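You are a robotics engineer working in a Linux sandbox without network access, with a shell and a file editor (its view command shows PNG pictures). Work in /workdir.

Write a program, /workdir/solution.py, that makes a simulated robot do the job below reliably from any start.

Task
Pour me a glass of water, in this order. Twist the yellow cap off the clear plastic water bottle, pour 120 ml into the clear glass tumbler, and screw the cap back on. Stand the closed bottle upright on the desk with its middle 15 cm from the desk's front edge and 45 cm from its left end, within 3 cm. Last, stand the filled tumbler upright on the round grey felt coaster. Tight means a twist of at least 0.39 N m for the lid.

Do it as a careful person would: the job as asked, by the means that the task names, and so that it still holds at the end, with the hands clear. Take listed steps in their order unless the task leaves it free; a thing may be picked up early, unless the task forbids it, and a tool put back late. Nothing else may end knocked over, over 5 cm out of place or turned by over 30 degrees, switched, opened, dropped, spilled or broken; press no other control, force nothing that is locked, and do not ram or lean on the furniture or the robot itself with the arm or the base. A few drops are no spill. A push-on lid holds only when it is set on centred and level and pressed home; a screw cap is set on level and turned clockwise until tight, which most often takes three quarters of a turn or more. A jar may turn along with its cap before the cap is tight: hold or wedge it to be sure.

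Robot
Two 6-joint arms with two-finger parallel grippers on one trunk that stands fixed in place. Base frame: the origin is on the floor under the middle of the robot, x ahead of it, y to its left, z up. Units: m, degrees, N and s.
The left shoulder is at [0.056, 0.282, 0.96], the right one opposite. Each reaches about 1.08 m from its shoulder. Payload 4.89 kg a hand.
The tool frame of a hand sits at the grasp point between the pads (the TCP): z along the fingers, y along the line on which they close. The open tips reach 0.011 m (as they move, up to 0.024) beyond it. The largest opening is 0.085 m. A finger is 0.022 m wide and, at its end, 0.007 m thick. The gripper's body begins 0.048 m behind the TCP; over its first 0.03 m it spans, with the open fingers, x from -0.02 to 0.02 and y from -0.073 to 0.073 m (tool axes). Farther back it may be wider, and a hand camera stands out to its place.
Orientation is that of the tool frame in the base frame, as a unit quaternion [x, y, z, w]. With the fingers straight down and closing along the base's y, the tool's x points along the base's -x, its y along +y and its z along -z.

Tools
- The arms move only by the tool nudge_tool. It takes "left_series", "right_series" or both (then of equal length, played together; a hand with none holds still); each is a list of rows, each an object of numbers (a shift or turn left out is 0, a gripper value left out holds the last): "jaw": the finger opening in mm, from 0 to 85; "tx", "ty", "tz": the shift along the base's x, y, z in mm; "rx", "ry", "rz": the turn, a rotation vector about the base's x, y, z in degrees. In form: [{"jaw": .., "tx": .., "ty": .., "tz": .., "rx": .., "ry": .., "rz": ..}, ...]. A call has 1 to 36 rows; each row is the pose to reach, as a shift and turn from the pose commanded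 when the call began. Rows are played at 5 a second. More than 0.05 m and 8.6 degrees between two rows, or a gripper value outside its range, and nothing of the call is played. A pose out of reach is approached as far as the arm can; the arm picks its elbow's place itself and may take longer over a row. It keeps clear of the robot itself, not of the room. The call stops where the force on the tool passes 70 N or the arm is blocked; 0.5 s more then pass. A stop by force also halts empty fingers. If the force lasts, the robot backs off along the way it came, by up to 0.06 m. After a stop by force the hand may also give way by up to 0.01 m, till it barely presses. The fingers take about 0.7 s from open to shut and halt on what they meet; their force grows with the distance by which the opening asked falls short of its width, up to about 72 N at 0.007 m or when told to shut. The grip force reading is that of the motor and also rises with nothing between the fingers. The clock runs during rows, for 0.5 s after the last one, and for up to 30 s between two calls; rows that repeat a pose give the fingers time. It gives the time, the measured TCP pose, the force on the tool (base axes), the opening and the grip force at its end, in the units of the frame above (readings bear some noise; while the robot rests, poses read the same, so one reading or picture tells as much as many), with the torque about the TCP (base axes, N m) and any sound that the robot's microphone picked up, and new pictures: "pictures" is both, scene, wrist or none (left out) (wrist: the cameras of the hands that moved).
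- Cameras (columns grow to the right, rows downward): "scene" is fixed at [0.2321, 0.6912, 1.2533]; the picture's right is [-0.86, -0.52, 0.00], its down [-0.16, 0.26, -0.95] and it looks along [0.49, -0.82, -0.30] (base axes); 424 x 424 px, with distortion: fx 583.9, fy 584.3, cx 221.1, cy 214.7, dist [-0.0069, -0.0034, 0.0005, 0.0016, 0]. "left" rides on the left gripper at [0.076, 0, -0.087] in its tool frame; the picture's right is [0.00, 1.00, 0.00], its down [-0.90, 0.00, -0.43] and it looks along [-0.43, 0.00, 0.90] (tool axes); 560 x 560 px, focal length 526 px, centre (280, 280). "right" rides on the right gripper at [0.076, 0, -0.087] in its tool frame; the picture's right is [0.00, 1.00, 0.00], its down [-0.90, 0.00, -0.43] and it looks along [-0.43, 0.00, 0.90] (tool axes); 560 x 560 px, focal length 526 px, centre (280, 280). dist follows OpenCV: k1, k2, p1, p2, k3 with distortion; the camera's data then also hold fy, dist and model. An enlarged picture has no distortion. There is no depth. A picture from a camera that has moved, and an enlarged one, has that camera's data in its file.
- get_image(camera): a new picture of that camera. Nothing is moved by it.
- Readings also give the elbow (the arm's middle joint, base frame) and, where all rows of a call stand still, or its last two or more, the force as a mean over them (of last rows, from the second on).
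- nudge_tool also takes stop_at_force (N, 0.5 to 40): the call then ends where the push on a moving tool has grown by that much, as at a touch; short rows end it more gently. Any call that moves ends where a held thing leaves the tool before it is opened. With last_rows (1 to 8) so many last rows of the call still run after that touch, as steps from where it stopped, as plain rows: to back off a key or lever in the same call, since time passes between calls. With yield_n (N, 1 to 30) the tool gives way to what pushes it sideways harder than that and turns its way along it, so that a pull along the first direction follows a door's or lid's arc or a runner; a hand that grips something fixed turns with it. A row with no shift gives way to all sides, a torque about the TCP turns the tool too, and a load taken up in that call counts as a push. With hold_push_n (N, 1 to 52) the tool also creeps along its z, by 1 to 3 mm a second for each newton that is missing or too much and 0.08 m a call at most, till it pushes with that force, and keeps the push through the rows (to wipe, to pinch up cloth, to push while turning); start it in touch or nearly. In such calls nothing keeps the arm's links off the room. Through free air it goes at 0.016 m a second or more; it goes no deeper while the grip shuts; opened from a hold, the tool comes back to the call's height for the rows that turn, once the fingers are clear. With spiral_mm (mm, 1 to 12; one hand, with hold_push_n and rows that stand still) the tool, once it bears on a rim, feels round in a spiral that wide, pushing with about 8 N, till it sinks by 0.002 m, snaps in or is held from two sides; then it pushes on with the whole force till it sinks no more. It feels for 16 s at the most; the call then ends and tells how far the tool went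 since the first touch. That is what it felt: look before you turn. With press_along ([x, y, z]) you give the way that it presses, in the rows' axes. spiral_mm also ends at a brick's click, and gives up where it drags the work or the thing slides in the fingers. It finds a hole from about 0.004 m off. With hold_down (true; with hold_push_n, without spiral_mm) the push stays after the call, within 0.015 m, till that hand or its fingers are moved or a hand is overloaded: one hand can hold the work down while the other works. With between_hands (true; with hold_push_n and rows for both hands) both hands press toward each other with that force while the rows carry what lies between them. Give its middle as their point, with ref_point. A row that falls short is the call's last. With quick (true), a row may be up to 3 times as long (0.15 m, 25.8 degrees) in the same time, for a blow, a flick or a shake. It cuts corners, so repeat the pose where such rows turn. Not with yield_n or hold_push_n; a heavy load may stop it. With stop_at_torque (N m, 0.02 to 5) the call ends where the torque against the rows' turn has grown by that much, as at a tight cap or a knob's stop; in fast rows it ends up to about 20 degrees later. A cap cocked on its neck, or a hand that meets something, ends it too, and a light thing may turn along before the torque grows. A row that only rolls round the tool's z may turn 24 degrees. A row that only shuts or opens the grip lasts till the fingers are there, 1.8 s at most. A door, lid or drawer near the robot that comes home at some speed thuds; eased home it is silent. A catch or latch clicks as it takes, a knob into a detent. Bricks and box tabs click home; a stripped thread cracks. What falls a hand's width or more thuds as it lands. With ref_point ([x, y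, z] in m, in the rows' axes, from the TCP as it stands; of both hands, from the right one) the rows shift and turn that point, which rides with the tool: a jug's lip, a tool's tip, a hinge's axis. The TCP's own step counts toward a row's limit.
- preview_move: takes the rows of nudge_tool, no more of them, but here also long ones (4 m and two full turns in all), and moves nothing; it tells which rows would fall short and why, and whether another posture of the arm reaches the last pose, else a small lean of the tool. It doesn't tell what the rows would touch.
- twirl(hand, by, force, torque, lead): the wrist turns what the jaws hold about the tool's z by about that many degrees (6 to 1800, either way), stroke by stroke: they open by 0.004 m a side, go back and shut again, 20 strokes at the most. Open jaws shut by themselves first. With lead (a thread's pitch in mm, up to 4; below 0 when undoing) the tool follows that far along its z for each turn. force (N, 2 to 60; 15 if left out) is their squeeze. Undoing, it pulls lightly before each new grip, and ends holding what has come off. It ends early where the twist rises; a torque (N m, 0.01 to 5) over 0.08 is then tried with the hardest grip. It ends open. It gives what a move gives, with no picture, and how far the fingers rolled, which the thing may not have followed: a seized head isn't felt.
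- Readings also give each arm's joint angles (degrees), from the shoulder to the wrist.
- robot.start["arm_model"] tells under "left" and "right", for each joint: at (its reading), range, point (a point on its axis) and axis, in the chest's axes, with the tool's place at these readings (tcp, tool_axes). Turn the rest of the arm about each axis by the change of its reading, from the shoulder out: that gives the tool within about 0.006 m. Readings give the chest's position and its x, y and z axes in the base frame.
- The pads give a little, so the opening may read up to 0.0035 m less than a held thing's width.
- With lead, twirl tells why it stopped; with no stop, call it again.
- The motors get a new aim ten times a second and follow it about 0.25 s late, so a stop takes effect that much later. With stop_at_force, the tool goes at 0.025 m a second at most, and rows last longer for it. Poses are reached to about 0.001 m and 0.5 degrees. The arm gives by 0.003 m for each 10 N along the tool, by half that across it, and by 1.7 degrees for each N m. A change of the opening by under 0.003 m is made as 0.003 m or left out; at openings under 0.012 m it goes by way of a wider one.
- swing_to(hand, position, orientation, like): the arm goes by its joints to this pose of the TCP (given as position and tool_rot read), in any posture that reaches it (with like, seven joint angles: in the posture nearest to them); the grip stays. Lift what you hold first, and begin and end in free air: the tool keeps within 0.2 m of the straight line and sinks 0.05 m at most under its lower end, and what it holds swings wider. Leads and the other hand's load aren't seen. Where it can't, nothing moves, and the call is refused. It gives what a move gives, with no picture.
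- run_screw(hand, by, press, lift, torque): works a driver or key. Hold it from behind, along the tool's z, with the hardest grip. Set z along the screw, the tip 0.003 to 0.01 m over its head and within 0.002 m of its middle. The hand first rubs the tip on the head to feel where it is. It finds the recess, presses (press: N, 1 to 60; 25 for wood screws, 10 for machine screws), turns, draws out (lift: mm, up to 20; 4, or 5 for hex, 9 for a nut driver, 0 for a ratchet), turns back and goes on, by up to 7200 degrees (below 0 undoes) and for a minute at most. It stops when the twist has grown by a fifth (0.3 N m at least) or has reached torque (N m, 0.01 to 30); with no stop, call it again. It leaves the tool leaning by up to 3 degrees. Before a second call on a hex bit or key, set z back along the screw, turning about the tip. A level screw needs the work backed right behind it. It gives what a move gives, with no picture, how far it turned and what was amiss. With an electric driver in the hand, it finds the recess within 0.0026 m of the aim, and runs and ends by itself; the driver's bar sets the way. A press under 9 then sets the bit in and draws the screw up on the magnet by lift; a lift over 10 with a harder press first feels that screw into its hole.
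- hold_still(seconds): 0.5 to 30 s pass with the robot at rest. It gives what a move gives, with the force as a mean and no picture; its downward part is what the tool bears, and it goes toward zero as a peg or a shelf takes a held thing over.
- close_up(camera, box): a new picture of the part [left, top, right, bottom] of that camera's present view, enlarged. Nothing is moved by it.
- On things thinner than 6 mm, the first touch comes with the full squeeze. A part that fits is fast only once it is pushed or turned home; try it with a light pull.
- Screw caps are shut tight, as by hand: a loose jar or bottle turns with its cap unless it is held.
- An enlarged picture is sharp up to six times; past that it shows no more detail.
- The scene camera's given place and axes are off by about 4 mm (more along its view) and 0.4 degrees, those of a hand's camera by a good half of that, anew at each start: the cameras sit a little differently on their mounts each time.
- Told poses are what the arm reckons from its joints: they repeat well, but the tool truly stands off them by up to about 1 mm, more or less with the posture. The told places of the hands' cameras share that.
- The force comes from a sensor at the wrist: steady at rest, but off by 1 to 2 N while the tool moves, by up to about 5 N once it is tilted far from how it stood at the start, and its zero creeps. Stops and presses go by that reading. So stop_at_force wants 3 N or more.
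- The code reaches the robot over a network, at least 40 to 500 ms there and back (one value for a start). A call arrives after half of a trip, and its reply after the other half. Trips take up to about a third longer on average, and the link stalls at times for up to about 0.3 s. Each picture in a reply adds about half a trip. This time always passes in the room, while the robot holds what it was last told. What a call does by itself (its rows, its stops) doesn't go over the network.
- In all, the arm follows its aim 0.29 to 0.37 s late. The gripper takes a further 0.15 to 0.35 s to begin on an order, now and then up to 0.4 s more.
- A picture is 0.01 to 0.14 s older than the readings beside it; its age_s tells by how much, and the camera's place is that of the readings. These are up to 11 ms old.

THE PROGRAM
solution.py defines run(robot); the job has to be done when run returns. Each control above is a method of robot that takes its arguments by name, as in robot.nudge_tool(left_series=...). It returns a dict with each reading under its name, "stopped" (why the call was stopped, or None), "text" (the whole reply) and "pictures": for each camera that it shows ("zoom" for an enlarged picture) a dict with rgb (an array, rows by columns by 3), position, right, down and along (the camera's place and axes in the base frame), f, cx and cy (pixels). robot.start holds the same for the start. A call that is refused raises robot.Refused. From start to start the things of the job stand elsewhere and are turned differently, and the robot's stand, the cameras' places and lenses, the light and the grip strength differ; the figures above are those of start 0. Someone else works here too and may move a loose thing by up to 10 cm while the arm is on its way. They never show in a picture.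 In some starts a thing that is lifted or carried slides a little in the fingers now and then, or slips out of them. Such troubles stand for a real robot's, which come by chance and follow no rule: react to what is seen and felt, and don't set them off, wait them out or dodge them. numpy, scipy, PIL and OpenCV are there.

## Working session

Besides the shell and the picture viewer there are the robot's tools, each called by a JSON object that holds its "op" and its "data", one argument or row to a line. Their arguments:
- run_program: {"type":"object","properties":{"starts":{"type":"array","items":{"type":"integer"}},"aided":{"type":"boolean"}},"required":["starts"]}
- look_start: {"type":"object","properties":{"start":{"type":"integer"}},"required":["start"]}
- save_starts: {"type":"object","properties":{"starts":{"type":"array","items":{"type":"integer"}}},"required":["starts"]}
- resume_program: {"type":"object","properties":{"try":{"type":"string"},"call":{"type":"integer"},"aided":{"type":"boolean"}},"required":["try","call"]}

Start 0 reads:
time: 0.0
left_position: [0.49, 0.2726, 1.1864]
left_tool_rot: [0.0, 1.0, 0.0, 0.0]
left_contact_force: [0.0, 0.0, 0.0]
left_moment: [0.0, 0.0, 0.0]
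left_width: 0.0852
left_gripper_force: 0.0
left_joint angles: [1.7, -7.5, 0.0, 90.6, 83.1, 90.0, 1.7]
left_elbow: [0.0049, 0.415, 1.381]
right_position: [0.5138, -0.2243, 1.1949]
right_tool_rot: [0.0, 1.0, 0.0, 0.0]
right_contact_force: [0.0, 0.0, 0.0]
right_moment: [0.0, 0.0, 0.0]
right_width: 0.0852
right_gripper_force: 0.1
right_joint angles: [7.6, -1.7, 0.0, 84.0, 82.3, 90.0, 7.6]
right_elbow: [0.046, -0.4152, 1.3849]
chest position: [-0.0001, -0.0, 0.9602]
chest axes: [[1.0, -0.0002, 0.0], [0.0002, 1.0, 0.0], [0.0, 0.0, 1.0]]
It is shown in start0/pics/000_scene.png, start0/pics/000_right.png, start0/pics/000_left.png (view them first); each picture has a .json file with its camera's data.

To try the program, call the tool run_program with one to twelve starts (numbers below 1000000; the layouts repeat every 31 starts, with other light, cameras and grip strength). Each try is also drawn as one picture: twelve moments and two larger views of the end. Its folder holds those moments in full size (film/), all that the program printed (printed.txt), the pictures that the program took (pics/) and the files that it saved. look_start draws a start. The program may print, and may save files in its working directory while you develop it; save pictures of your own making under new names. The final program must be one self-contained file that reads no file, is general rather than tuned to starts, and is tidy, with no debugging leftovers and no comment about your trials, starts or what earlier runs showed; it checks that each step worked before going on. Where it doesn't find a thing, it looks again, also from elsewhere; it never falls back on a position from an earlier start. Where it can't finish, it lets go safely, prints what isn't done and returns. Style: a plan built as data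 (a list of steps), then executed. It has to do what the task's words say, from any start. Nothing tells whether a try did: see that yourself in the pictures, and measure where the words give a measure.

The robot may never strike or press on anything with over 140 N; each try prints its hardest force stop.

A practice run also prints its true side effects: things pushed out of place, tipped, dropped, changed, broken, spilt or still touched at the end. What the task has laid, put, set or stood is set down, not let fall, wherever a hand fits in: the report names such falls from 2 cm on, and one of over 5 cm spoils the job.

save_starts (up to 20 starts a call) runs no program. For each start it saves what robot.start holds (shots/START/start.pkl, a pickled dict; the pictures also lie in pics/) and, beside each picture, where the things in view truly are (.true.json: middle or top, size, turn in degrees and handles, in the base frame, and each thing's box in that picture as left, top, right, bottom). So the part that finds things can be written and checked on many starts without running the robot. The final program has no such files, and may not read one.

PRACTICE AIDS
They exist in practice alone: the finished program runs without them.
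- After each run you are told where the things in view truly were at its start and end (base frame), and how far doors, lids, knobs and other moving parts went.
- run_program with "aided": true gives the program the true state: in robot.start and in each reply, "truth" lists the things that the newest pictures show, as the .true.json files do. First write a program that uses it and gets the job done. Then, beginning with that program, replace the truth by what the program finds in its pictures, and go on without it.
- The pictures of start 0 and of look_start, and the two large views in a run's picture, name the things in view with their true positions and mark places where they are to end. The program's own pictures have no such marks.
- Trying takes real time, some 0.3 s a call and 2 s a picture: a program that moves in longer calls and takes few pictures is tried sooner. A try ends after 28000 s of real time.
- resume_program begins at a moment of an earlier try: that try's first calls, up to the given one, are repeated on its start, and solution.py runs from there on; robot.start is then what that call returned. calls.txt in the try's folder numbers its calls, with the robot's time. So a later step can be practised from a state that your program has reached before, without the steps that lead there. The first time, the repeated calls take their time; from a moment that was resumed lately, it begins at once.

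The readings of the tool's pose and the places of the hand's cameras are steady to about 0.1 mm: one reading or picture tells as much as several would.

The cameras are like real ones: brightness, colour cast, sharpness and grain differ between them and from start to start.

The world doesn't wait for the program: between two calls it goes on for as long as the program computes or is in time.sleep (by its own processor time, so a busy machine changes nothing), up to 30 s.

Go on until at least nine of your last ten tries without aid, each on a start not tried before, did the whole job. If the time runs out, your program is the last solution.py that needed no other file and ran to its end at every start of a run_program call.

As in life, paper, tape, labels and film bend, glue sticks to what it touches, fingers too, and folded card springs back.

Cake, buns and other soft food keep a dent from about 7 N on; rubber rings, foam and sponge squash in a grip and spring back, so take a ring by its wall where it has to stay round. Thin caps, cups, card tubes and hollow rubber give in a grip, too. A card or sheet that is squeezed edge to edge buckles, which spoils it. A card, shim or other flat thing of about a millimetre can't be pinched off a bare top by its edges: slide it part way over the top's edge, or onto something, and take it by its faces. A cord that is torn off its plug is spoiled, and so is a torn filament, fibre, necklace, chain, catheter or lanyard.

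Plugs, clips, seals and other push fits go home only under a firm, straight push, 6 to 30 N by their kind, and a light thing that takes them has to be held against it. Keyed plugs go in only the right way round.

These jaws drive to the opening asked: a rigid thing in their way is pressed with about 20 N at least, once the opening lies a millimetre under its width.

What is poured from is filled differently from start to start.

```bash
cd /workdir; ls -laR . | head -50; cat start0/pics/*.json; nproc; free -g; python3 -c "import cv2, scipy, numpy; print(cv2.__version__, scipy.__version__, numpy.__version__)"; pip list 2>/dev/null
```

```text
.:
total 16
drwxr-xr-x  4 agent agent 4096 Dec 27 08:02 .
drwxr-xr-x 22 root  root  4096 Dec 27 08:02 ..
drwxr-xr-x  2 agent agent 4096 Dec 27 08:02 pics
drwxr-xr-x  3 agent agent 4096 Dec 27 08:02 start0

./pics:
total 8
drwxr-xr-x 2 agent agent 4096 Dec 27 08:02 .
drwxr-xr-x 4 agent agent 4096 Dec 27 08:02 ..

./start0:
total 12
drwxr-xr-x 3 agent agent 4096 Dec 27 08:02 .
drwxr-xr-x 4 agent agent 4096 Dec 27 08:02 ..
drwxr-xr-x 2 agent agent 4096 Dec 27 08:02 pics

./start0/pics:
total 1060
drwxr-xr-x 2 agent agent   4096 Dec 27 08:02 .
drwxr-xr-x 3 agent agent   4096 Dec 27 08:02 ..
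-rw-r--r-- 1 agent agent    192 Jan  1  1970 000_left.json
-rw-r--r-- 1 agent agent 315865 Jan  1  1970 000_left.png
-rw-r--r-- 1 agent agent    196 Jan  1  1970 000_right.json
-rw-r--r-- 1 agent agent 425592 Jan  1  1970 000_right.png
-rw-r--r-- 1 agent agent    278 Jan  1  1970 000_scene.json
-rw-r--r-- 1 agent agent 315762 Jan  1  1970 000_scene.png
{"position": [0.4141, 0.2724, 1.2739], "right": [-0.0002, 1.0, 0.0], "down": [0.9027, 0.0002, 0.4302], "along": [0.4302, 0.0001, -0.9027], "f": 526.3, "cx": 280.0, "cy": 280.0, "age_s": 0.038}{"position": [0.4383, -0.2244, 1.2822], "right": [0.0005, 1.0, -0.0001], "down": [0.903, -0.0004, 0.4297], "along": [0.4297, -0.0003, -0.903], "f": 526.3, "cx": 280.0, "cy": 280.0, "age_s": 0.031}{"position": [0.2321, 0.6912, 1.2533], "right": [-0.8561, -0.5169, 0.0], "down": [-0.1569, 0.2599, -0.9528], "along": [0.4925, -0.8156, -0.3037], "f": 583.9, "cx": 221.1, "cy": 214.7, "fy": 584.3, "dist": [-0.0069, -0.0034, 0.0005, 0.0016, 0], "model": "radial", "age_s": 0.028}2
               total        used        free      shared  buff/cache   available
Mem:               3           0           3           0           0           3
Swap:              0           0           0
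4.12.0 1.16.1 2.3.5
```

View /workdir/start0/pics/000_scene.png

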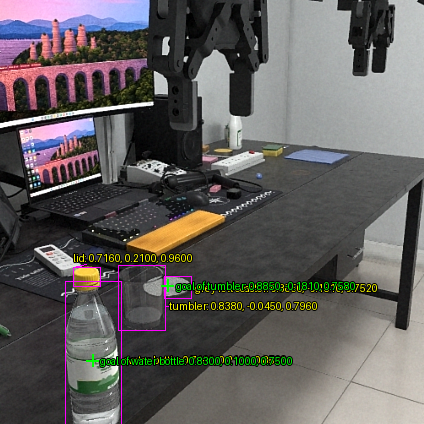

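View /workdir/start0/pics/000_right.png

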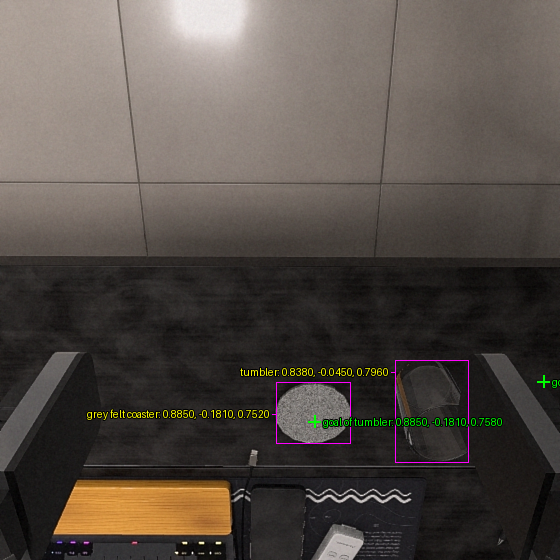

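View /workdir/start0/pics/000_left.png

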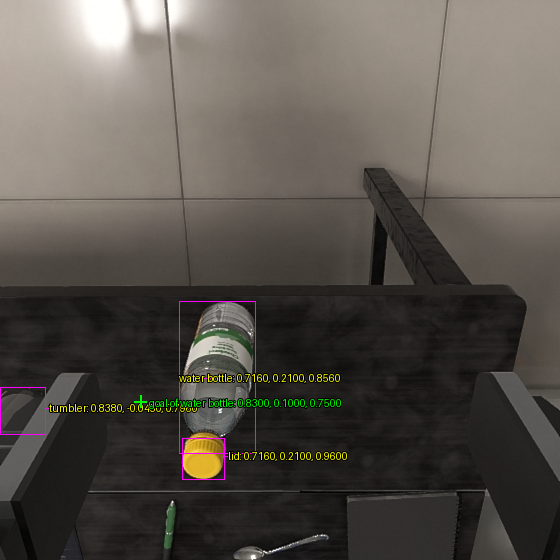

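{"op": "save_starts", "data": {
  "starts": [0,1,2,3,4,5,6,7,8,9,10,11,12,13,14,15,16,17,18,19]
}}

```text
shots/0: start.pkl, pics/000_scene.true.json, pics/000_right.true.json, pics/000_left.true.json
shots/1: start.pkl, pics/000_scene.true.json, pics/000_right.true.json, pics/000_left.true.json
shots/2: start.pkl, pics/000_scene.true.json, pics/000_right.true.json, pics/000_left.true.json
shots/3: start.pkl, pics/000_scene.true.json, pics/000_right.true.json, pics/000_left.true.json
shots/4: start.pkl, pics/000_scene.true.json, pics/000_right.true.json, pics/000_left.true.json
shots/5: start.pkl, pics/000_scene.true.json, pics/000_right.true.json, pics/000_left.true.json
shots/6: start.pkl, pics/000_scene.true.json, pics/000_right.true.json, pics/000_left.true.json
shots/7: start.pkl, pics/000_scene.true.json, pics/000_right.true.json, pics/000_left.true.json
shots/8: start.pkl, pics/000_scene.true.json, pics/000_right.true.json, pics/000_left.true.json
shots/9: start.pkl, pics/000_scene.true.json, pics/000_right.true.json, pics/000_left.true.json
shots/10: start.pkl, pics/000_scene.true.json, pics/000_right.true.json, pics/000_left.true.json
shots/11: start.pkl, pics/000_scene.true.json, pics/000_right.true.json, pics/000_left.true.json
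shots/12: start.pkl, pics/000_scene.true.json, pics/000_right.true.json, pics/000_left.true.json
shots/13: start.pkl, pics/000_scene.true.json, pics/000_right.true.json, pics/000_left.true.json
shots/14: start.pkl, pics/000_scene.true.json, pics/000_right.true.json, pics/000_left.true.json
shots/15: start.pkl, pics/000_scene.true.json, pics/000_right.true.json, pics/000_left.true.json
shots/16: start.pkl, pics/000_scene.true.json, pics/000_right.true.json, pics/000_left.true.json
shots/17: start.pkl, pics/000_scene.true.json, pics/000_right.true.json, pics/000_left.true.json
shots/18: start.pkl, pics/000_scene.true.json, pics/000_right.true.json, pics/000_left.true.json
shots/19: start.pkl, pics/000_scene.true.json, pics/000_right.true.json, pics/000_left.true.json
```

{"op": "save_starts", "data": {
  "starts": [20,21,22,23,24,25,26,27,28,29,30,31,32,33]
}}

```text
shots/20: start.pkl, pics/000_scene.true.json, pics/000_right.true.json, pics/000_left.true.json
shots/21: start.pkl, pics/000_scene.true.json, pics/000_right.true.json, pics/000_left.true.json
shots/22: start.pkl, pics/000_scene.true.json, pics/000_right.true.json, pics/000_left.true.json
shots/23: start.pkl, pics/000_scene.true.json, pics/000_right.true.json, pics/000_left.true.json
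shots/24: start.pkl, pics/000_scene.true.json, pics/000_right.true.json, pics/000_left.true.json
shots/25: start.pkl, pics/000_scene.true.json, pics/000_right.true.json, pics/000_left.true.json
shots/26: start.pkl, pics/000_scene.true.json, pics/000_right.true.json, pics/000_left.true.json
shots/27: start.pkl, pics/000_scene.true.json, pics/000_right.true.json, pics/000_left.true.json
shots/28: start.pkl, pics/000_scene.true.json, pics/000_right.true.json, pics/000_left.true.json
shots/29: start.pkl, pics/000_scene.true.json, pics/000_right.true.json, pics/000_left.true.json
shots/30: start.pkl, pics/000_scene.true.json, pics/000_right.true.json, pics/000_left.true.json
shots/31: start.pkl, pics/000_scene.true.json, pics/000_right.true.json, pics/000_left.true.json
shots/32: start.pkl, pics/000_scene.true.json, pics/000_right.true.json, pics/000_left.true.json
shots/33: start.pkl, pics/000_scene.true.json, pics/000_right.true.json, pics/000_left.true.json
```

```bash
cd /workdir; ls -R shots/0; cat shots/0/pics/*.true.json; python3 -c "
import pickle, pprint
s=pickle.load(open('shots/0/start.pkl','rb'))
for k,v in s.items():
    if k=='pictures':
        for c,p in v.items():
            print(c,{a:(b if a!='rgb' else b.shape) for a,b in p.items()})
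    else: print(k); pprint.pprint(v,width=200)
"
```

```text
shots/0:
pics
start.pkl

shots/0/pics:
000_left.json
000_left.png
000_left.true.json
000_right.json
000_right.png
000_right.true.json
000_scene.json
000_scene.png
000_scene.true.json
{"time_s": 0.0, "things": [{"name": "water bottle", "centre": [0.716, 0.21, 0.856], "size": [0.064, 0.064, 0.213], "yaw": -105.0, "tilt": 0, "foot_top_z": [0.75, 0.963], "box": [179, 301, 255, 453]}, {"name": "tumbler", "centre": [0.838, -0.045, 0.796], "size": [0.08, 0.078, 0.092], "yaw": 95.0, "tilt": 0, "foot_top_z": [0.75, 0.842], "box": [0, 387, 45, 434]}, {"name": "desk front strip", "top": [0.81, -0.55, 0.75], "size": [1.4, 0.24], "yaw": -90.0}, {"name": "grey felt coaster", "centre": [0.885, -0.181, 0.752], "size": [0.096, 0.096, 0.005], "yaw": 83.0, "tilt": 0, "foot_top_z": [0.75, 0.755]}, {"name": "lid", "centre": [0.716, 0.21, 0.96], "size": [0.032, 0.032, 0.013], "yaw": -105.0, "tilt": 0, "foot_top_z": [0.953, 0.966], "box": [182, 438, 224, 479]}]}{"time_s": 0.0, "things": [{"name": "water bottle", "centre": [0.716, 0.21, 0.856], "size": [0.064, 0.064, 0.213], "yaw": -105.0, "tilt": 0, "foot_top_z": [0.75, 0.963]}, {"name": "tumbler", "centre": [0.838, -0.045, 0.796], "size": [0.08, 0.078, 0.092], "yaw": 95.0, "tilt": 0, "foot_top_z": [0.75, 0.842], "box": [395, 360, 468, 462]}, {"name": "desk front strip", "top": [0.81, -0.55, 0.75], "size": [1.4, 0.24], "yaw": -90.0}, {"name": "grey felt coaster", "centre": [0.885, -0.181, 0.752], "size": [0.096, 0.096, 0.005], "yaw": 83.0, "tilt": 0, "foot_top_z": [0.75, 0.755], "box": [276, 382, 350, 443]}, {"name": "lid", "centre": [0.716, 0.21, 0.96], "size": [0.032, 0.032, 0.013], "yaw": -105.0, "tilt": 0, "foot_top_z": [0.953, 0.966]}]}{"time_s": 0.0, "things": [{"name": "water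 bottle", "centre": [0.716, 0.21, 0.856], "size": [0.064, 0.064, 0.213], "yaw": -105.0, "tilt": 0, "foot_top_z": [0.75, 0.963], "box": [65, 281, 121, 434]}, {"name": "tumbler", "centre": [0.838, -0.045, 0.796], "size": [0.08, 0.078, 0.092], "yaw": 95.0, "tilt": 0, "foot_top_z": [0.75, 0.842], "box": [118, 265, 165, 330]}, {"name": "desk front strip", "top": [0.81, -0.55, 0.75], "size": [1.4, 0.24], "yaw": -90.0}, {"name": "grey felt coaster", "centre": [0.885, -0.181, 0.752], "size": [0.096, 0.096, 0.005], "yaw": 83.0, "tilt": 0, "foot_top_z": [0.75, 0.755], "box": [164, 276, 191, 298]}, {"name": "lid", "centre": [0.716, 0.21, 0.96], "size": [0.032, 0.032, 0.013], "yaw": -105.0, "tilt": 0, "foot_top_z": [0.953, 0.966], "box": [73, 267, 100, 286]}]}stopped
None
text
('time: 0.0\n'
 'left_position: [0.49, 0.2726, 1.1864]\n'
 'left_tool_rot: [0.0, 1.0, 0.0, 0.0]\n'
 'left_contact_force: [0.0, 0.0, 0.0]\n'
 'left_moment: [0.0, 0.0, 0.0]\n'
 'left_width: 0.0852\n'
 'left_gripper_force: 0.0\n'
 'left_joint angles: [1.7, -7.5, 0.0, 90.6, 83.1, 90.0, 1.7]\n'
 'left_elbow: [0.0049, 0.415, 1.381]\n'
 'right_position: [0.5138, -0.2243, 1.1949]\n'
 'right_tool_rot: [0.0, 1.0, 0.0, 0.0]\n'
 'right_contact_force: [0.0, 0.0, 0.0]\n'
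 'right_moment: [0.0, 0.0, 0.0]\n'
 'right_width: 0.0852\n'
 'right_gripper_force: 0.1\n'
 'right_joint angles: [7.6, -1.7, 0.0, 84.0, 82.3, 90.0, 7.6]\n'
 'right_elbow: [0.046, -0.4152, 1.3849]\n'
 'chest position: [-0.0001, -0.0, 0.9602]\n'
 'chest axes: [[1.0, -0.0002, 0.0], [0.0002, 1.0, 0.0], [0.0, 0.0, 1.0]]')
time
0.0
left_position
[0.49, 0.2726, 1.1864]
left_tool_rot
[0.0, 1.0, 0.0, 0.0]
left_contact_force
[0.0, 0.0, 0.0]
left_moment
[0.0, 0.0, 0.0]
left_width
0.0852
left_gripper_force
0.0
left_joint angles
[1.7, -7.5, 0.0, 90.6, 83.1, 90.0, 1.7]
left_elbow
[0.0049, 0.415, 1.381]
right_position
[0.5138, -0.2243, 1.1949]
right_tool_rot
[0.0, 1.0, 0.0, 0.0]
right_contact_force
[0.0, 0.0, 0.0]
right_moment
[0.0, 0.0, 0.0]
right_width
0.0852
right_gripper_force
0.1
right_joint angles
[7.6, -1.7, 0.0, 84.0, 82.3, 90.0, 7.6]
right_elbow
[0.046, -0.4152, 1.3849]
chest position
[-0.0001, -0.0, 0.9602]
chest axes
[[1.0, -0.0002, 0.0], [0.0002, 1.0, 0.0], [0.0, 0.0, 1.0]]
scene {'position': array([0.2321, 0.6912, 1.2533]), 'right': array([-0.8561, -0.5169,  0.    ]), 'down': array([-0.1569,  0.2599, -0.9528]), 'along': array([ 0.4925, -0.8156, -0.3037]), 'f': 583.9, 'cx': 221.1, 'cy': 214.7, 'fy': 584.3, 'dist': array([-0.0069, -0.0034,  0.0005,  0.0016,  0.    ]), 'model': 'radial', 'age_s': 0.028, 'rgb': (424, 424, 3)}
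right {'position': array([ 0.4383, -0.2244,  1.2822]), 'right': array([ 5.e-04,  1.e+00, -1.e-04]), 'down': array([ 9.030e-01, -4.000e-04,  4.297e-01]), 'along': array([ 4.297e-01, -3.000e-04, -9.030e-01]), 'f': 526.3, 'cx': 280.0, 'cy': 280.0, 'age_s': 0.031, 'rgb': (560, 560, 3)}
left {'position': array([0.4141, 0.2724, 1.2739]), 'right': array([-2.e-04,  1.e+00,  0.e+00]), 'down': array([9.027e-01, 2.000e-04, 4.302e-01]), 'along': array([ 4.302e-01,  1.000e-04, -9.027e-01]), 'f': 526.3, 'cx': 280.0, 'cy': 280.0, 'age_s': 0.038, 'rgb': (560, 560, 3)}
arm_model
{'left': {'at': [1.74, -7.46, 0.0, 90.57, 83.09, 89.99, 1.74],
          'axis': [[0.0, 0.0, -1.0], [0.0304, 0.9995, 0.0], [0.0, 0.0, 0.0], [0.0304, 0.9995, 0.0], [-0.0304, -0.9995, 0.0], [0.9995, -0.0304, -0.0004], [0.0004, 0.0001, 1.0]],
          'point': [[0.06, 0.42, 0.0], [0.0558, 0.2821, 0.0], [0.0558, 0.2821, 0.0], [0.0046, 0.4147, 0.4214], [0.3936, 0.4028, 0.4684], [0.3897, 0.2759, 0.4684], [0.4897, 0.2729, 0.3684]],
          'range': [[-170.0, 170.0], [-95.0, 112.0], [0.0, 0.0], [2.0, 164.0], [-66.0, 273.0], [-170.0, 170.0], [-175.0, 175.0]],
          'slides': [False, False, False, False, False, False, False],
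          'tcp': [0.4896, 0.2728, 0.2264],
          'tool_axes': [[-1.0, 0.0001, 0.0004], [0.0001, 1.0, -0.0001], [-0.0004, -0.0001, -1.0]]},
 'right': {'at': [7.59, -1.71, 0.0, 84.05, 82.3, 90.0, 7.63],
           'axis': [[0.0, 0.0, 1.0], [-0.1321, 0.9912, 0.0], [0.0, 0.0, 0.0], [-0.1321, 0.9912, 0.0], [0.1321, -0.9912, 0.0], [-0.9912, -0.1321, 0.0007], [-0.0007, -0.0001, -1.0]],
           'point': [[0.06, -0.42, 0.0], [0.0418, -0.2832, 0.0], [0.0418, -0.2832, 0.0], [0.0465, -0.4147, 0.4248], [0.4316, -0.3634, 0.4771], [0.4148, -0.2375, 0.4771], [0.5139, -0.2243, 0.377]],
           'range': [[-170.0, 170.0], [-95.0, 112.0], [0.0, 0.0], [2.0, 164.0], [-66.0, 273.0], [-170.0, 170.0], [-175.0, 175.0]],
           'slides': [False, False, False, False, False, False, False],
           'tcp': [0.5138, -0.2243, 0.235],
           'tool_axes': [[-1.0, 0.0006, 0.0007], [0.0006, 1.0, -0.0001], [-0.0007, -0.0001, -1.0]]}}
```

```bash
cd /workdir; python3 -c "
import pickle, json, numpy as np
for i in range(34):
    s=pickle.load(open(f'shots/{i}/start.pkl','rb'))
    T={}
    for c in ['scene','left','right']:
        for t in json.load(open(f'shots/{i}/pics/000_{c}.true.json'))['things']:
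            T.setdefault(t['name'],t)
    def g(n,k): return T[n].get(k) if n in T else None
    print(i,'B',g('water bottle','centre'),g('water bottle','size'),'lid',g('lid','size'),g('lid','foot_top_z'),'T',g('tumbler','centre'),g('tumbler','size'),'C',g('grey felt coaster','centre'),g('grey felt coaster','size'),'D',g('desk front strip','top'),g('desk front strip','size'),g('desk front strip','yaw'), [n for n in T if n not in ('water bottle','lid','tumbler','grey felt coaster','desk front strip')])
print()
for i in range(34):
    s=pickle.load(open(f'shots/{i}/start.pkl','rb'))
    print(i,s['left_position'],s['right_position'],s['left_tool_rot'],s['chest position'],s['pictures']['scene']['position'],s['pictures']['scene']['along'],s['pictures']['scene']['f'],s['pictures']['left']['f'],s['pictures']['right']['f'])
"
python3 -c "
from PIL import Image
import numpy as np
for name,rng in (('a',range(0,8)),('b',range(8,16)),('c',range(16,24)),('d',range(24,32))):
    W=Image.new('RGB',(420*6,420*4))
    for k,i in enumerate(rng):
        for j,c in enumerate(['scene','right','left']):
            W.paste(Image.open(f'/workdir/shots/{i}/pics/000_{c}.png').resize((420,420)),((k%2)*1260+j*420,(k//2)*420))
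    W.save(f'/tmp/m_{name}.png')
"
```

```text
0 B [0.716, 0.21, 0.856] [0.064, 0.064, 0.213] lid [0.032, 0.032, 0.013] [0.953, 0.966] T [0.838, -0.045, 0.796] [0.08, 0.078, 0.092] C [0.885, -0.181, 0.752] [0.096, 0.096, 0.005] D [0.81, -0.55, 0.75] [1.4, 0.24] -90.0 []
1 B [0.867, 0.39, 0.856] [0.064, 0.064, 0.213] lid [0.032, 0.032, 0.013] [0.953, 0.966] T [0.826, -0.051, 0.796] [0.08, 0.078, 0.092] C [0.792, -0.345, 0.752] [0.096, 0.096, 0.005] D [0.81, -0.6, 0.75] [1.4, 0.24] -90.0 []
2 B [0.89, 0.121, 0.856] [0.064, 0.064, 0.213] lid [0.032, 0.032, 0.013] [0.953, 0.966] T [0.872, -0.116, 0.796] [0.08, 0.078, 0.092] C [0.68, -0.202, 0.752] [0.096, 0.096, 0.005] D None None None []
3 B [0.842, 0.023, 0.856] [0.064, 0.064, 0.213] lid [0.032, 0.032, 0.013] [0.953, 0.966] T [0.917, -0.133, 0.796] [0.08, 0.078, 0.092] C [0.84, -0.288, 0.752] [0.096, 0.096, 0.005] D None None None []
4 B [0.943, -0.068, 0.856] [0.064, 0.064, 0.213] lid None None T [0.855, -0.221, 0.796] [0.08, 0.078, 0.092] C [0.733, -0.345, 0.752] [0.096, 0.096, 0.005] D [0.76, -0.65, 0.75] [1.4, 0.24] -90.0 []
5 B [0.81, 0.089, 0.856] [0.064, 0.064, 0.213] lid [0.032, 0.032, 0.013] [0.953, 0.966] T [0.814, -0.084, 0.796] [0.08, 0.078, 0.092] C [0.84, -0.326, 0.752] [0.096, 0.096, 0.005] D [0.81, -0.55, 0.75] [1.4, 0.24] -90.0 []
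6 B [0.865, 0.095, 0.856] [0.064, 0.064, 0.213] lid [0.032, 0.032, 0.013] [0.953, 0.966] T [0.787, -0.071, 0.796] [0.08, 0.078, 0.092] C [0.677, -0.178, 0.752] [0.096, 0.096, 0.005] D None None None []
7 B [0.79, 0.343, 0.856] [0.064, 0.064, 0.213] lid [0.032, 0.032, 0.013] [0.953, 0.966] T [0.941, -0.11, 0.796] [0.08, 0.078, 0.092] C [0.79, -0.126, 0.752] [0.096, 0.096, 0.005] D None None None []
8 B [0.907, 0.213, 0.856] [0.064, 0.064, 0.213] lid [0.032, 0.032, 0.013] [0.953, 0.966] T [0.832, -0.148, 0.796] [0.08, 0.078, 0.092] C [0.861, -0.297, 0.752] [0.096, 0.096, 0.005] D None None None []
9 B [0.767, 0.193, 0.856] [0.064, 0.064, 0.213] lid [0.032, 0.032, 0.013] [0.953, 0.966] T [0.904, -0.194, 0.796] [0.08, 0.078, 0.092] C [0.732, -0.126, 0.752] [0.096, 0.096, 0.005] D None None None []
10 B [0.872, 0.304, 0.856] [0.064, 0.064, 0.213] lid [0.032, 0.032, 0.013] [0.953, 0.966] T [0.941, -0.125, 0.796] [0.08, 0.078, 0.092] C [0.731, -0.088, 0.752] [0.096, 0.096, 0.005] D None None None []
11 B [0.793, 0.22, 0.856] [0.064, 0.064, 0.213] lid [0.032, 0.032, 0.013] [0.953, 0.966] T [0.873, -0.072, 0.796] [0.08, 0.078, 0.092] C [0.737, -0.227, 0.752] [0.096, 0.096, 0.005] D None None None []
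12 B [0.843, 0.052, 0.856] [0.064, 0.064, 0.213] lid [0.032, 0.032, 0.013] [0.953, 0.966] T [0.932, -0.227, 0.796] [0.08, 0.078, 0.092] C [0.788, -0.384, 0.752] [0.096, 0.096, 0.005] D None None None []
13 B [0.849, -0.021, 0.856] [0.064, 0.064, 0.213] lid [0.032, 0.032, 0.013] [0.953, 0.966] T [0.727, -0.048, 0.796] [0.08, 0.078, 0.092] C [0.805, -0.324, 0.752] [0.096, 0.096, 0.005] D None None None []
14 B [0.964, 0.229, 0.856] [0.064, 0.064, 0.213] lid None None T [0.89, -0.104, 0.796] [0.08, 0.078, 0.092] C [0.765, -0.173, 0.752] [0.096, 0.096, 0.005] D None None None []
15 B [0.791, 0.306, 0.856] [0.064, 0.064, 0.213] lid [0.032, 0.032, 0.013] [0.953, 0.966] T [0.99, -0.029, 0.796] [0.08, 0.078, 0.092] C [0.738, -0.287, 0.752] [0.096, 0.096, 0.005] D None None None []
16 B [0.84, 0.21, 0.856] [0.064, 0.064, 0.213] lid [0.032, 0.032, 0.013] [0.953, 0.966] T [0.899, -0.168, 0.796] [0.08, 0.078, 0.092] C [0.683, -0.201, 0.752] [0.096, 0.096, 0.005] D [0.76, -0.65, 0.75] [1.4, 0.24] -90.0 []
17 B [0.729, 0.085, 0.856] [0.064, 0.064, 0.213] lid [0.032, 0.032, 0.013] [0.953, 0.966] T [0.888, 0.164, 0.796] [0.08, 0.078, 0.092] C [0.742, -0.207, 0.752] [0.096, 0.096, 0.005] D None None None []
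18 B [0.68, 0.177, 0.856] [0.064, 0.064, 0.213] lid [0.032, 0.032, 0.013] [0.953, 0.966] T [0.882, -0.221, 0.796] [0.08, 0.078, 0.092] C [0.667, -0.272, 0.752] [0.096, 0.096, 0.005] D None None None []
19 B [0.92, 0.067, 0.856] [0.064, 0.064, 0.213] lid None None T [0.947, -0.065, 0.796] [0.08, 0.078, 0.092] C [0.729, -0.405, 0.752] [0.096, 0.096, 0.005] D None None None []
20 B [0.798, 0.168, 0.856] [0.064, 0.064, 0.213] lid [0.032, 0.032, 0.013] [0.953, 0.966] T [0.856, -0.093, 0.796] [0.08, 0.078, 0.092] C [0.896, -0.218, 0.752] [0.096, 0.096, 0.005] D None None None []
21 B [0.805, 0.132, 0.856] [0.064, 0.064, 0.213] lid [0.032, 0.032, 0.013] [0.953, 0.966] T [0.945, -0.163, 0.796] [0.08, 0.078, 0.092] C [0.786, -0.195, 0.752] [0.096, 0.096, 0.005] D None None None []
22 B [0.673, 0.186, 0.856] [0.064, 0.064, 0.213] lid [0.032, 0.032, 0.013] [0.953, 0.966] T [0.88, -0.093, 0.796] [0.08, 0.078, 0.092] C [0.71, -0.081, 0.752] [0.096, 0.096, 0.005] D None None None []
23 B [0.835, 0.352, 0.856] [0.064, 0.064, 0.213] lid [0.032, 0.032, 0.013] [0.953, 0.966] T [0.869, 0.037, 0.796] [0.08, 0.078, 0.092] C [0.85, -0.149, 0.752] [0.096, 0.096, 0.005] D None None None []
24 B [0.725, 0.148, 0.856] [0.064, 0.064, 0.213] lid [0.032, 0.032, 0.013] [0.953, 0.966] T [0.946, 0.218, 0.796] [0.08, 0.078, 0.092] C [0.735, -0.217, 0.752] [0.096, 0.096, 0.005] D None None None []
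25 B [0.839, 0.124, 0.856] [0.064, 0.064, 0.213] lid [0.032, 0.032, 0.013] [0.953, 0.966] T [0.864, -0.005, 0.796] [0.08, 0.078, 0.092] C [0.75, -0.259, 0.752] [0.096, 0.096, 0.005] D None None None []
26 B [0.924, 0.234, 0.856] [0.064, 0.064, 0.213] lid [0.032, 0.032, 0.013] [0.953, 0.966] T [0.874, 0.018, 0.796] [0.08, 0.078, 0.092] C [0.756, -0.183, 0.752] [0.096, 0.096, 0.005] D [0.76, -0.6, 0.75] [1.4, 0.24] -90.0 []
27 B [0.915, 0.338, 0.856] [0.064, 0.064, 0.213] lid [0.032, 0.032, 0.013] [0.953, 0.966] T [0.965, -0.178, 0.796] [0.08, 0.078, 0.092] C [0.807, -0.3, 0.752] [0.096, 0.096, 0.005] D None None None []
28 B [0.899, 0.253, 0.856] [0.064, 0.064, 0.213] lid [0.032, 0.032, 0.013] [0.953, 0.966] T [0.898, -0.097, 0.796] [0.08, 0.078, 0.092] C [0.805, -0.317, 0.752] [0.096, 0.096, 0.005] D None None None []
29 B [0.861, 0.002, 0.856] [0.064, 0.064, 0.213] lid [0.032, 0.032, 0.013] [0.953, 0.966] T [0.884, -0.246, 0.796] [0.08, 0.078, 0.092] C [0.864, -0.111, 0.752] [0.096, 0.096, 0.005] D [0.81, -0.6, 0.75] [1.4, 0.24] -90.0 []
30 B [0.784, 0.045, 0.856] [0.064, 0.064, 0.213] lid [0.032, 0.032, 0.013] [0.953, 0.966] T [1.007, -0.028, 0.796] [0.08, 0.078, 0.092] C [0.867, -0.321, 0.752] [0.096, 0.096, 0.005] D None None None []
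31 B [0.716, 0.21, 0.856] [0.064, 0.064, 0.213] lid [0.032, 0.032, 0.013] [0.953, 0.966] T [0.838, -0.045, 0.796] [0.08, 0.078, 0.092] C [0.885, -0.181, 0.752] [0.096, 0.096, 0.005] D [0.81, -0.55, 0.75] [1.4, 0.24] -90.0 []
32 B [0.867, 0.39, 0.856] [0.064, 0.064, 0.213] lid None None T [0.826, -0.051, 0.796] [0.08, 0.078, 0.092] C [0.792, -0.345, 0.752] [0.096, 0.096, 0.005] D [0.81, -0.6, 0.75] [1.4, 0.24] -90.0 []
33 B [0.89, 0.121, 0.856] [0.064, 0.064, 0.213] lid [0.032, 0.032, 0.013] [0.953, 0.966] T [0.872, -0.116, 0.796] [0.08, 0.078, 0.092] C [0.68, -0.202, 0.752] [0.096, 0.096, 0.005] D None None None []

0 [0.49, 0.2726, 1.1864] [0.5138, -0.2243, 1.1949] [0.0, 1.0, 0.0, 0.0] [-0.0001, -0.0, 0.9602] [0.2321 0.6912 1.2533] [ 0.4925 -0.8156 -0.3037] 583.9 526.3 526.3
1 [0.5346, 0.2716, 1.2004] [0.5527, -0.0949, 1.1123] [0.0, 1.0, 0.0, -0.001] [0.0, -0.0001, 0.9601] [0.8774 0.8787 1.335 ] [-0.2234 -0.8567 -0.465 ] 498.4 526.3 526.3
2 [0.5361, 0.1635, 1.1654] [0.5214, -0.206, 1.153] [0.0, 1.0, -0.001, 0.0] [-0.0001, -0.0001, 0.96] [ 0.2584 -0.6953  1.1767] [ 0.5345  0.7974 -0.2801] 513.7 526.3 526.3
3 [0.4543, 0.1363, 1.189] [0.5156, -0.2203, 1.1529] [0.0, 1.0, 0.0, 0.0] [-0.0002, -0.0002, 0.9602] [ 1.2305 -0.7326  1.227 ] [-0.6053  0.7059 -0.3677] 451.3 526.3 526.3
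4 [0.55, 0.1075, 1.1053] [0.4656, -0.3125, 1.1903] [0.0, 1.0, 0.0, 0.0] [-0.0001, 0.0002, 0.9601] [0.9501 0.6245 1.1647] [-0.2997 -0.9363 -0.1831] 468.1 526.3 526.3
5 [0.5084, 0.2359, 1.1738] [0.5097, -0.233, 1.156] [0.001, 1.0, 0.0, 0.0] [-0.0001, -0.0, 0.9598] [1.2725 0.5405 1.248 ] [-0.6939 -0.6564 -0.2961] 420.6 526.3 526.3
6 [0.5185, 0.2119, 1.2025] [0.4516, -0.1451, 1.1917] [0.001, 1.0, 0.0, 0.0] [-0.0001, 0.0001, 0.96] [ 0.2534 -0.6136  1.2924] [ 0.4879  0.7697 -0.4116] 481.7 526.3 526.3
7 [0.4894, 0.2732, 1.1857] [0.5458, -0.1283, 1.1156] [0.0, 1.0, 0.0, 0.0] [0.0002, -0.0002, 0.96] [ 0.8633 -0.6972  1.195 ] [-0.1622  0.9278 -0.3359] 451.0 526.3 526.3
8 [0.6257, 0.2997, 1.1422] [0.5247, -0.1976, 1.1708] [0.0, 1.0, 0.0, 0.0] [0.0001, 0.0001, 0.96] [ 0.1234 -0.6475  1.1894] [ 0.7176  0.6477 -0.2558] 458.1 526.3 526.3
9 [0.5439, 0.2687, 1.1854] [0.5759, -0.2823, 1.1762] [0.0, 1.0, 0.0, 0.0] [0.0002, 0.0, 0.96] [ 1.1043 -0.718   1.1563] [-0.5574  0.7895 -0.2567] 502.5 526.3 526.3
10 [0.4903, 0.2715, 1.1533] [0.5711, -0.2163, 1.1028] [0.001, 1.0, 0.001, 0.001] [-0.0001, 0.0001, 0.96] [ 1.2241 -0.578   1.1889] [-0.6241  0.7177 -0.309 ] 459.6 526.3 526.3
11 [0.4898, 0.2734, 1.1882] [0.4567, -0.1284, 1.2007] [0.0, 1.0, 0.001, 0.0] [-0.0001, -0.0001, 0.96] [ 1.158  -0.6765  1.1993] [-0.5915  0.7356 -0.3302] 463.2 526.3 526.3
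12 [0.4636, 0.0997, 1.1788] [0.5995, -0.2953, 1.1386] [0.0, 1.0, 0.0, 0.0] [-0.0, -0.0001, 0.96] [ 0.3595 -0.9451  1.1777] [ 0.4476  0.8546 -0.2632] 551.9 526.3 526.3
13 [0.5413, 0.1447, 1.1505] [0.5154, -0.2194, 1.1284] [0.001, 1.0, 0.001, 0.0] [0.0, -0.0002, 0.9599] [ 0.9879 -0.8798  1.2198] [-0.3486  0.8606 -0.3714] 434.5 526.3 526.3
14 [0.5236, 0.1996, 1.1605] [0.5278, -0.1869, 1.1656] [0.0, 1.0, 0.0, 0.0] [0.0001, -0.0, 0.96] [ 1.3599 -0.5163  1.1496] [-0.7202  0.6476 -0.2488] 442.3 526.3 526.3
15 [0.5095, 0.234, 1.1858] [0.5367, -0.1611, 1.123] [-0.001, 1.0, 0.0, 0.0] [0.0, -0.0, 0.9599] [ 0.793  -0.8247  1.2639] [-0.1084  0.8999 -0.4224] 412.2 526.3 526.3
16 [0.5645, 0.2451, 1.1226] [0.5054, -0.2426, 1.1996] [0.0, 1.0, -0.001, 0.0] [0.0, -0.0, 0.9601] [0.8062 0.7428 1.3113] [-0.147  -0.9052 -0.3987] 548.2 526.3 526.3
17 [0.5194, 0.288, 1.1621] [0.5422, -0.1423, 1.1549] [0.0, 1.0, 0.0, 0.0] [-0.0001, -0.0001, 0.96] [ 0.8867 -0.7535  1.2228] [-0.2766  0.8855 -0.3734] 436.1 526.3 526.3
18 [0.5226, 0.2024, 1.1659] [0.6353, -0.3604, 1.1429] [0.0, 1.0, 0.0, 0.0] [-0.0001, -0.0, 0.9603] [ 0.2031 -1.0647  1.4603] [ 0.3824  0.8139 -0.4374] 583.9 526.3 526.3
19 [0.5261, 0.1953, 1.1676] [0.4992, -0.2554, 1.1983] [0.0, 1.0, 0.001, 0.0] [0.0001, -0.0001, 0.9601] [ 1.2485 -0.8047  1.248 ] [-0.5977  0.7073 -0.3775] 451.3 526.3 526.3
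20 [0.5035, 0.2464, 1.2012] [0.5074, -0.2381, 1.1388] [0.0, 1.0, 0.0, 0.0] [-0.0001, 0.0001, 0.96] [ 0.7236 -0.8307  1.2355] [-0.0218  0.9332 -0.3587] 473.3 526.3 526.3
21 [0.625, 0.2838, 1.0934] [0.5927, -0.2289, 1.1057] [0.001, 1.0, 0.0, -0.001] [0.0001, 0.0001, 0.96] [ 1.1214 -0.7091  1.1288] [-0.5143  0.8198 -0.2518] 440.2 526.3 526.3
22 [0.4831, 0.2836, 1.1746] [0.5431, -0.1395, 1.1354] [0.0, 1.0, 0.0, 0.0] [-0.0001, 0.0002, 0.9599] [ 0.9448 -0.6744  1.1779] [-0.351   0.8877 -0.2979] 477.5 526.3 526.3
23 [0.4555, 0.3261, 1.2023] [0.3852, -0.0499, 1.1975] [0.0, 1.0, 0.0, 0.0] [0.0, 0.0001, 0.9598] [ 1.3097 -0.4861  1.2437] [-0.6724  0.6191 -0.4056] 419.9 526.3 526.3
24 [0.6452, 0.3793, 1.1118] [0.4611, -0.1124, 1.176] [0.0, 1.0, 0.0, 0.0] [0.0001, 0.0, 0.9601] [ 1.2941 -0.5221  1.2856] [-0.6653  0.6141 -0.4245] 401.6 526.3 526.3
25 [0.5797, 0.3078, 1.164] [0.5842, -0.2261, 1.1259] [0.0, 1.0, 0.0, 0.0] [-0.0, 0.0002, 0.96] [ 0.1719 -0.6234  1.2124] [ 0.6307  0.6977 -0.3397] 488.2 526.3 526.3
26 [0.5084, 0.2362, 1.1042] [0.5427, -0.141, 1.1461] [0.0, 1.0, 0.0, 0.0] [0.0, 0.0002, 0.9601] [0.2153 0.6021 1.2159] [ 0.6468 -0.7234 -0.2416] 436.2 526.3 526.3
27 [0.5912, 0.3135, 1.1819] [0.5256, -0.1944, 1.1645] [0.0, 1.0, 0.0, 0.001] [0.0001, 0.0001, 0.9599] [ 1.4017 -0.5912  1.202 ] [-0.7102  0.6209 -0.3319] 412.5 526.3 526.3
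28 [0.4856, 0.2803, 1.1146] [0.528, -0.1897, 1.18] [0.0, 1.0, 0.0, -0.001] [-0.0001, -0.0001, 0.9601] [ 0.4624 -0.8366  1.2747] [ 0.3623  0.8503 -0.3817] 481.3 526.3 526.3
29 [0.4566, 0.1256, 1.1936] [0.5177, -0.2155, 1.1492] [-0.001, 1.0, -0.001, -0.001] [0.0001, -0.0001, 0.96] [0.2536 0.5685 1.2416] [ 0.5258 -0.8037 -0.2786] 583.9 526.3 526.3
30 [0.5015, 0.2505, 1.1859] [0.5174, -0.217, 1.1599] [-0.001, 1.0, 0.0, 0.001] [0.0002, -0.0002, 0.9598] [ 1.0695 -0.8734  1.307 ] [-0.3352  0.8282 -0.4491] 440.1 526.3 526.3
31 [0.5403, 0.3192, 1.1975] [0.5616, -0.2369, 1.1241] [0.0, 1.0, 0.0, 0.001] [0.0001, 0.0001, 0.96] [0.2761 0.7636 1.2414] [ 0.4484 -0.8499 -0.2767] 583.9 526.3 526.3
32 [0.4625, 0.3166, 1.1491] [0.5486, -0.114, 1.1367] [0.0, 1.0, 0.0, 0.0] [0.0002, 0.0001, 0.9599] [0.7697 0.8925 1.3543] [-0.1283 -0.8681 -0.4795] 493.5 526.3 526.3
33 [0.5579, 0.2913, 1.1797] [0.5183, -0.2127, 1.1728] [0.0, 1.0, 0.0, 0.0] [0.0, -0.0001, 0.9601] [ 0.9478 -0.688   1.2625] [-0.369   0.8286 -0.421 ] 437.9 526.3 526.3
```

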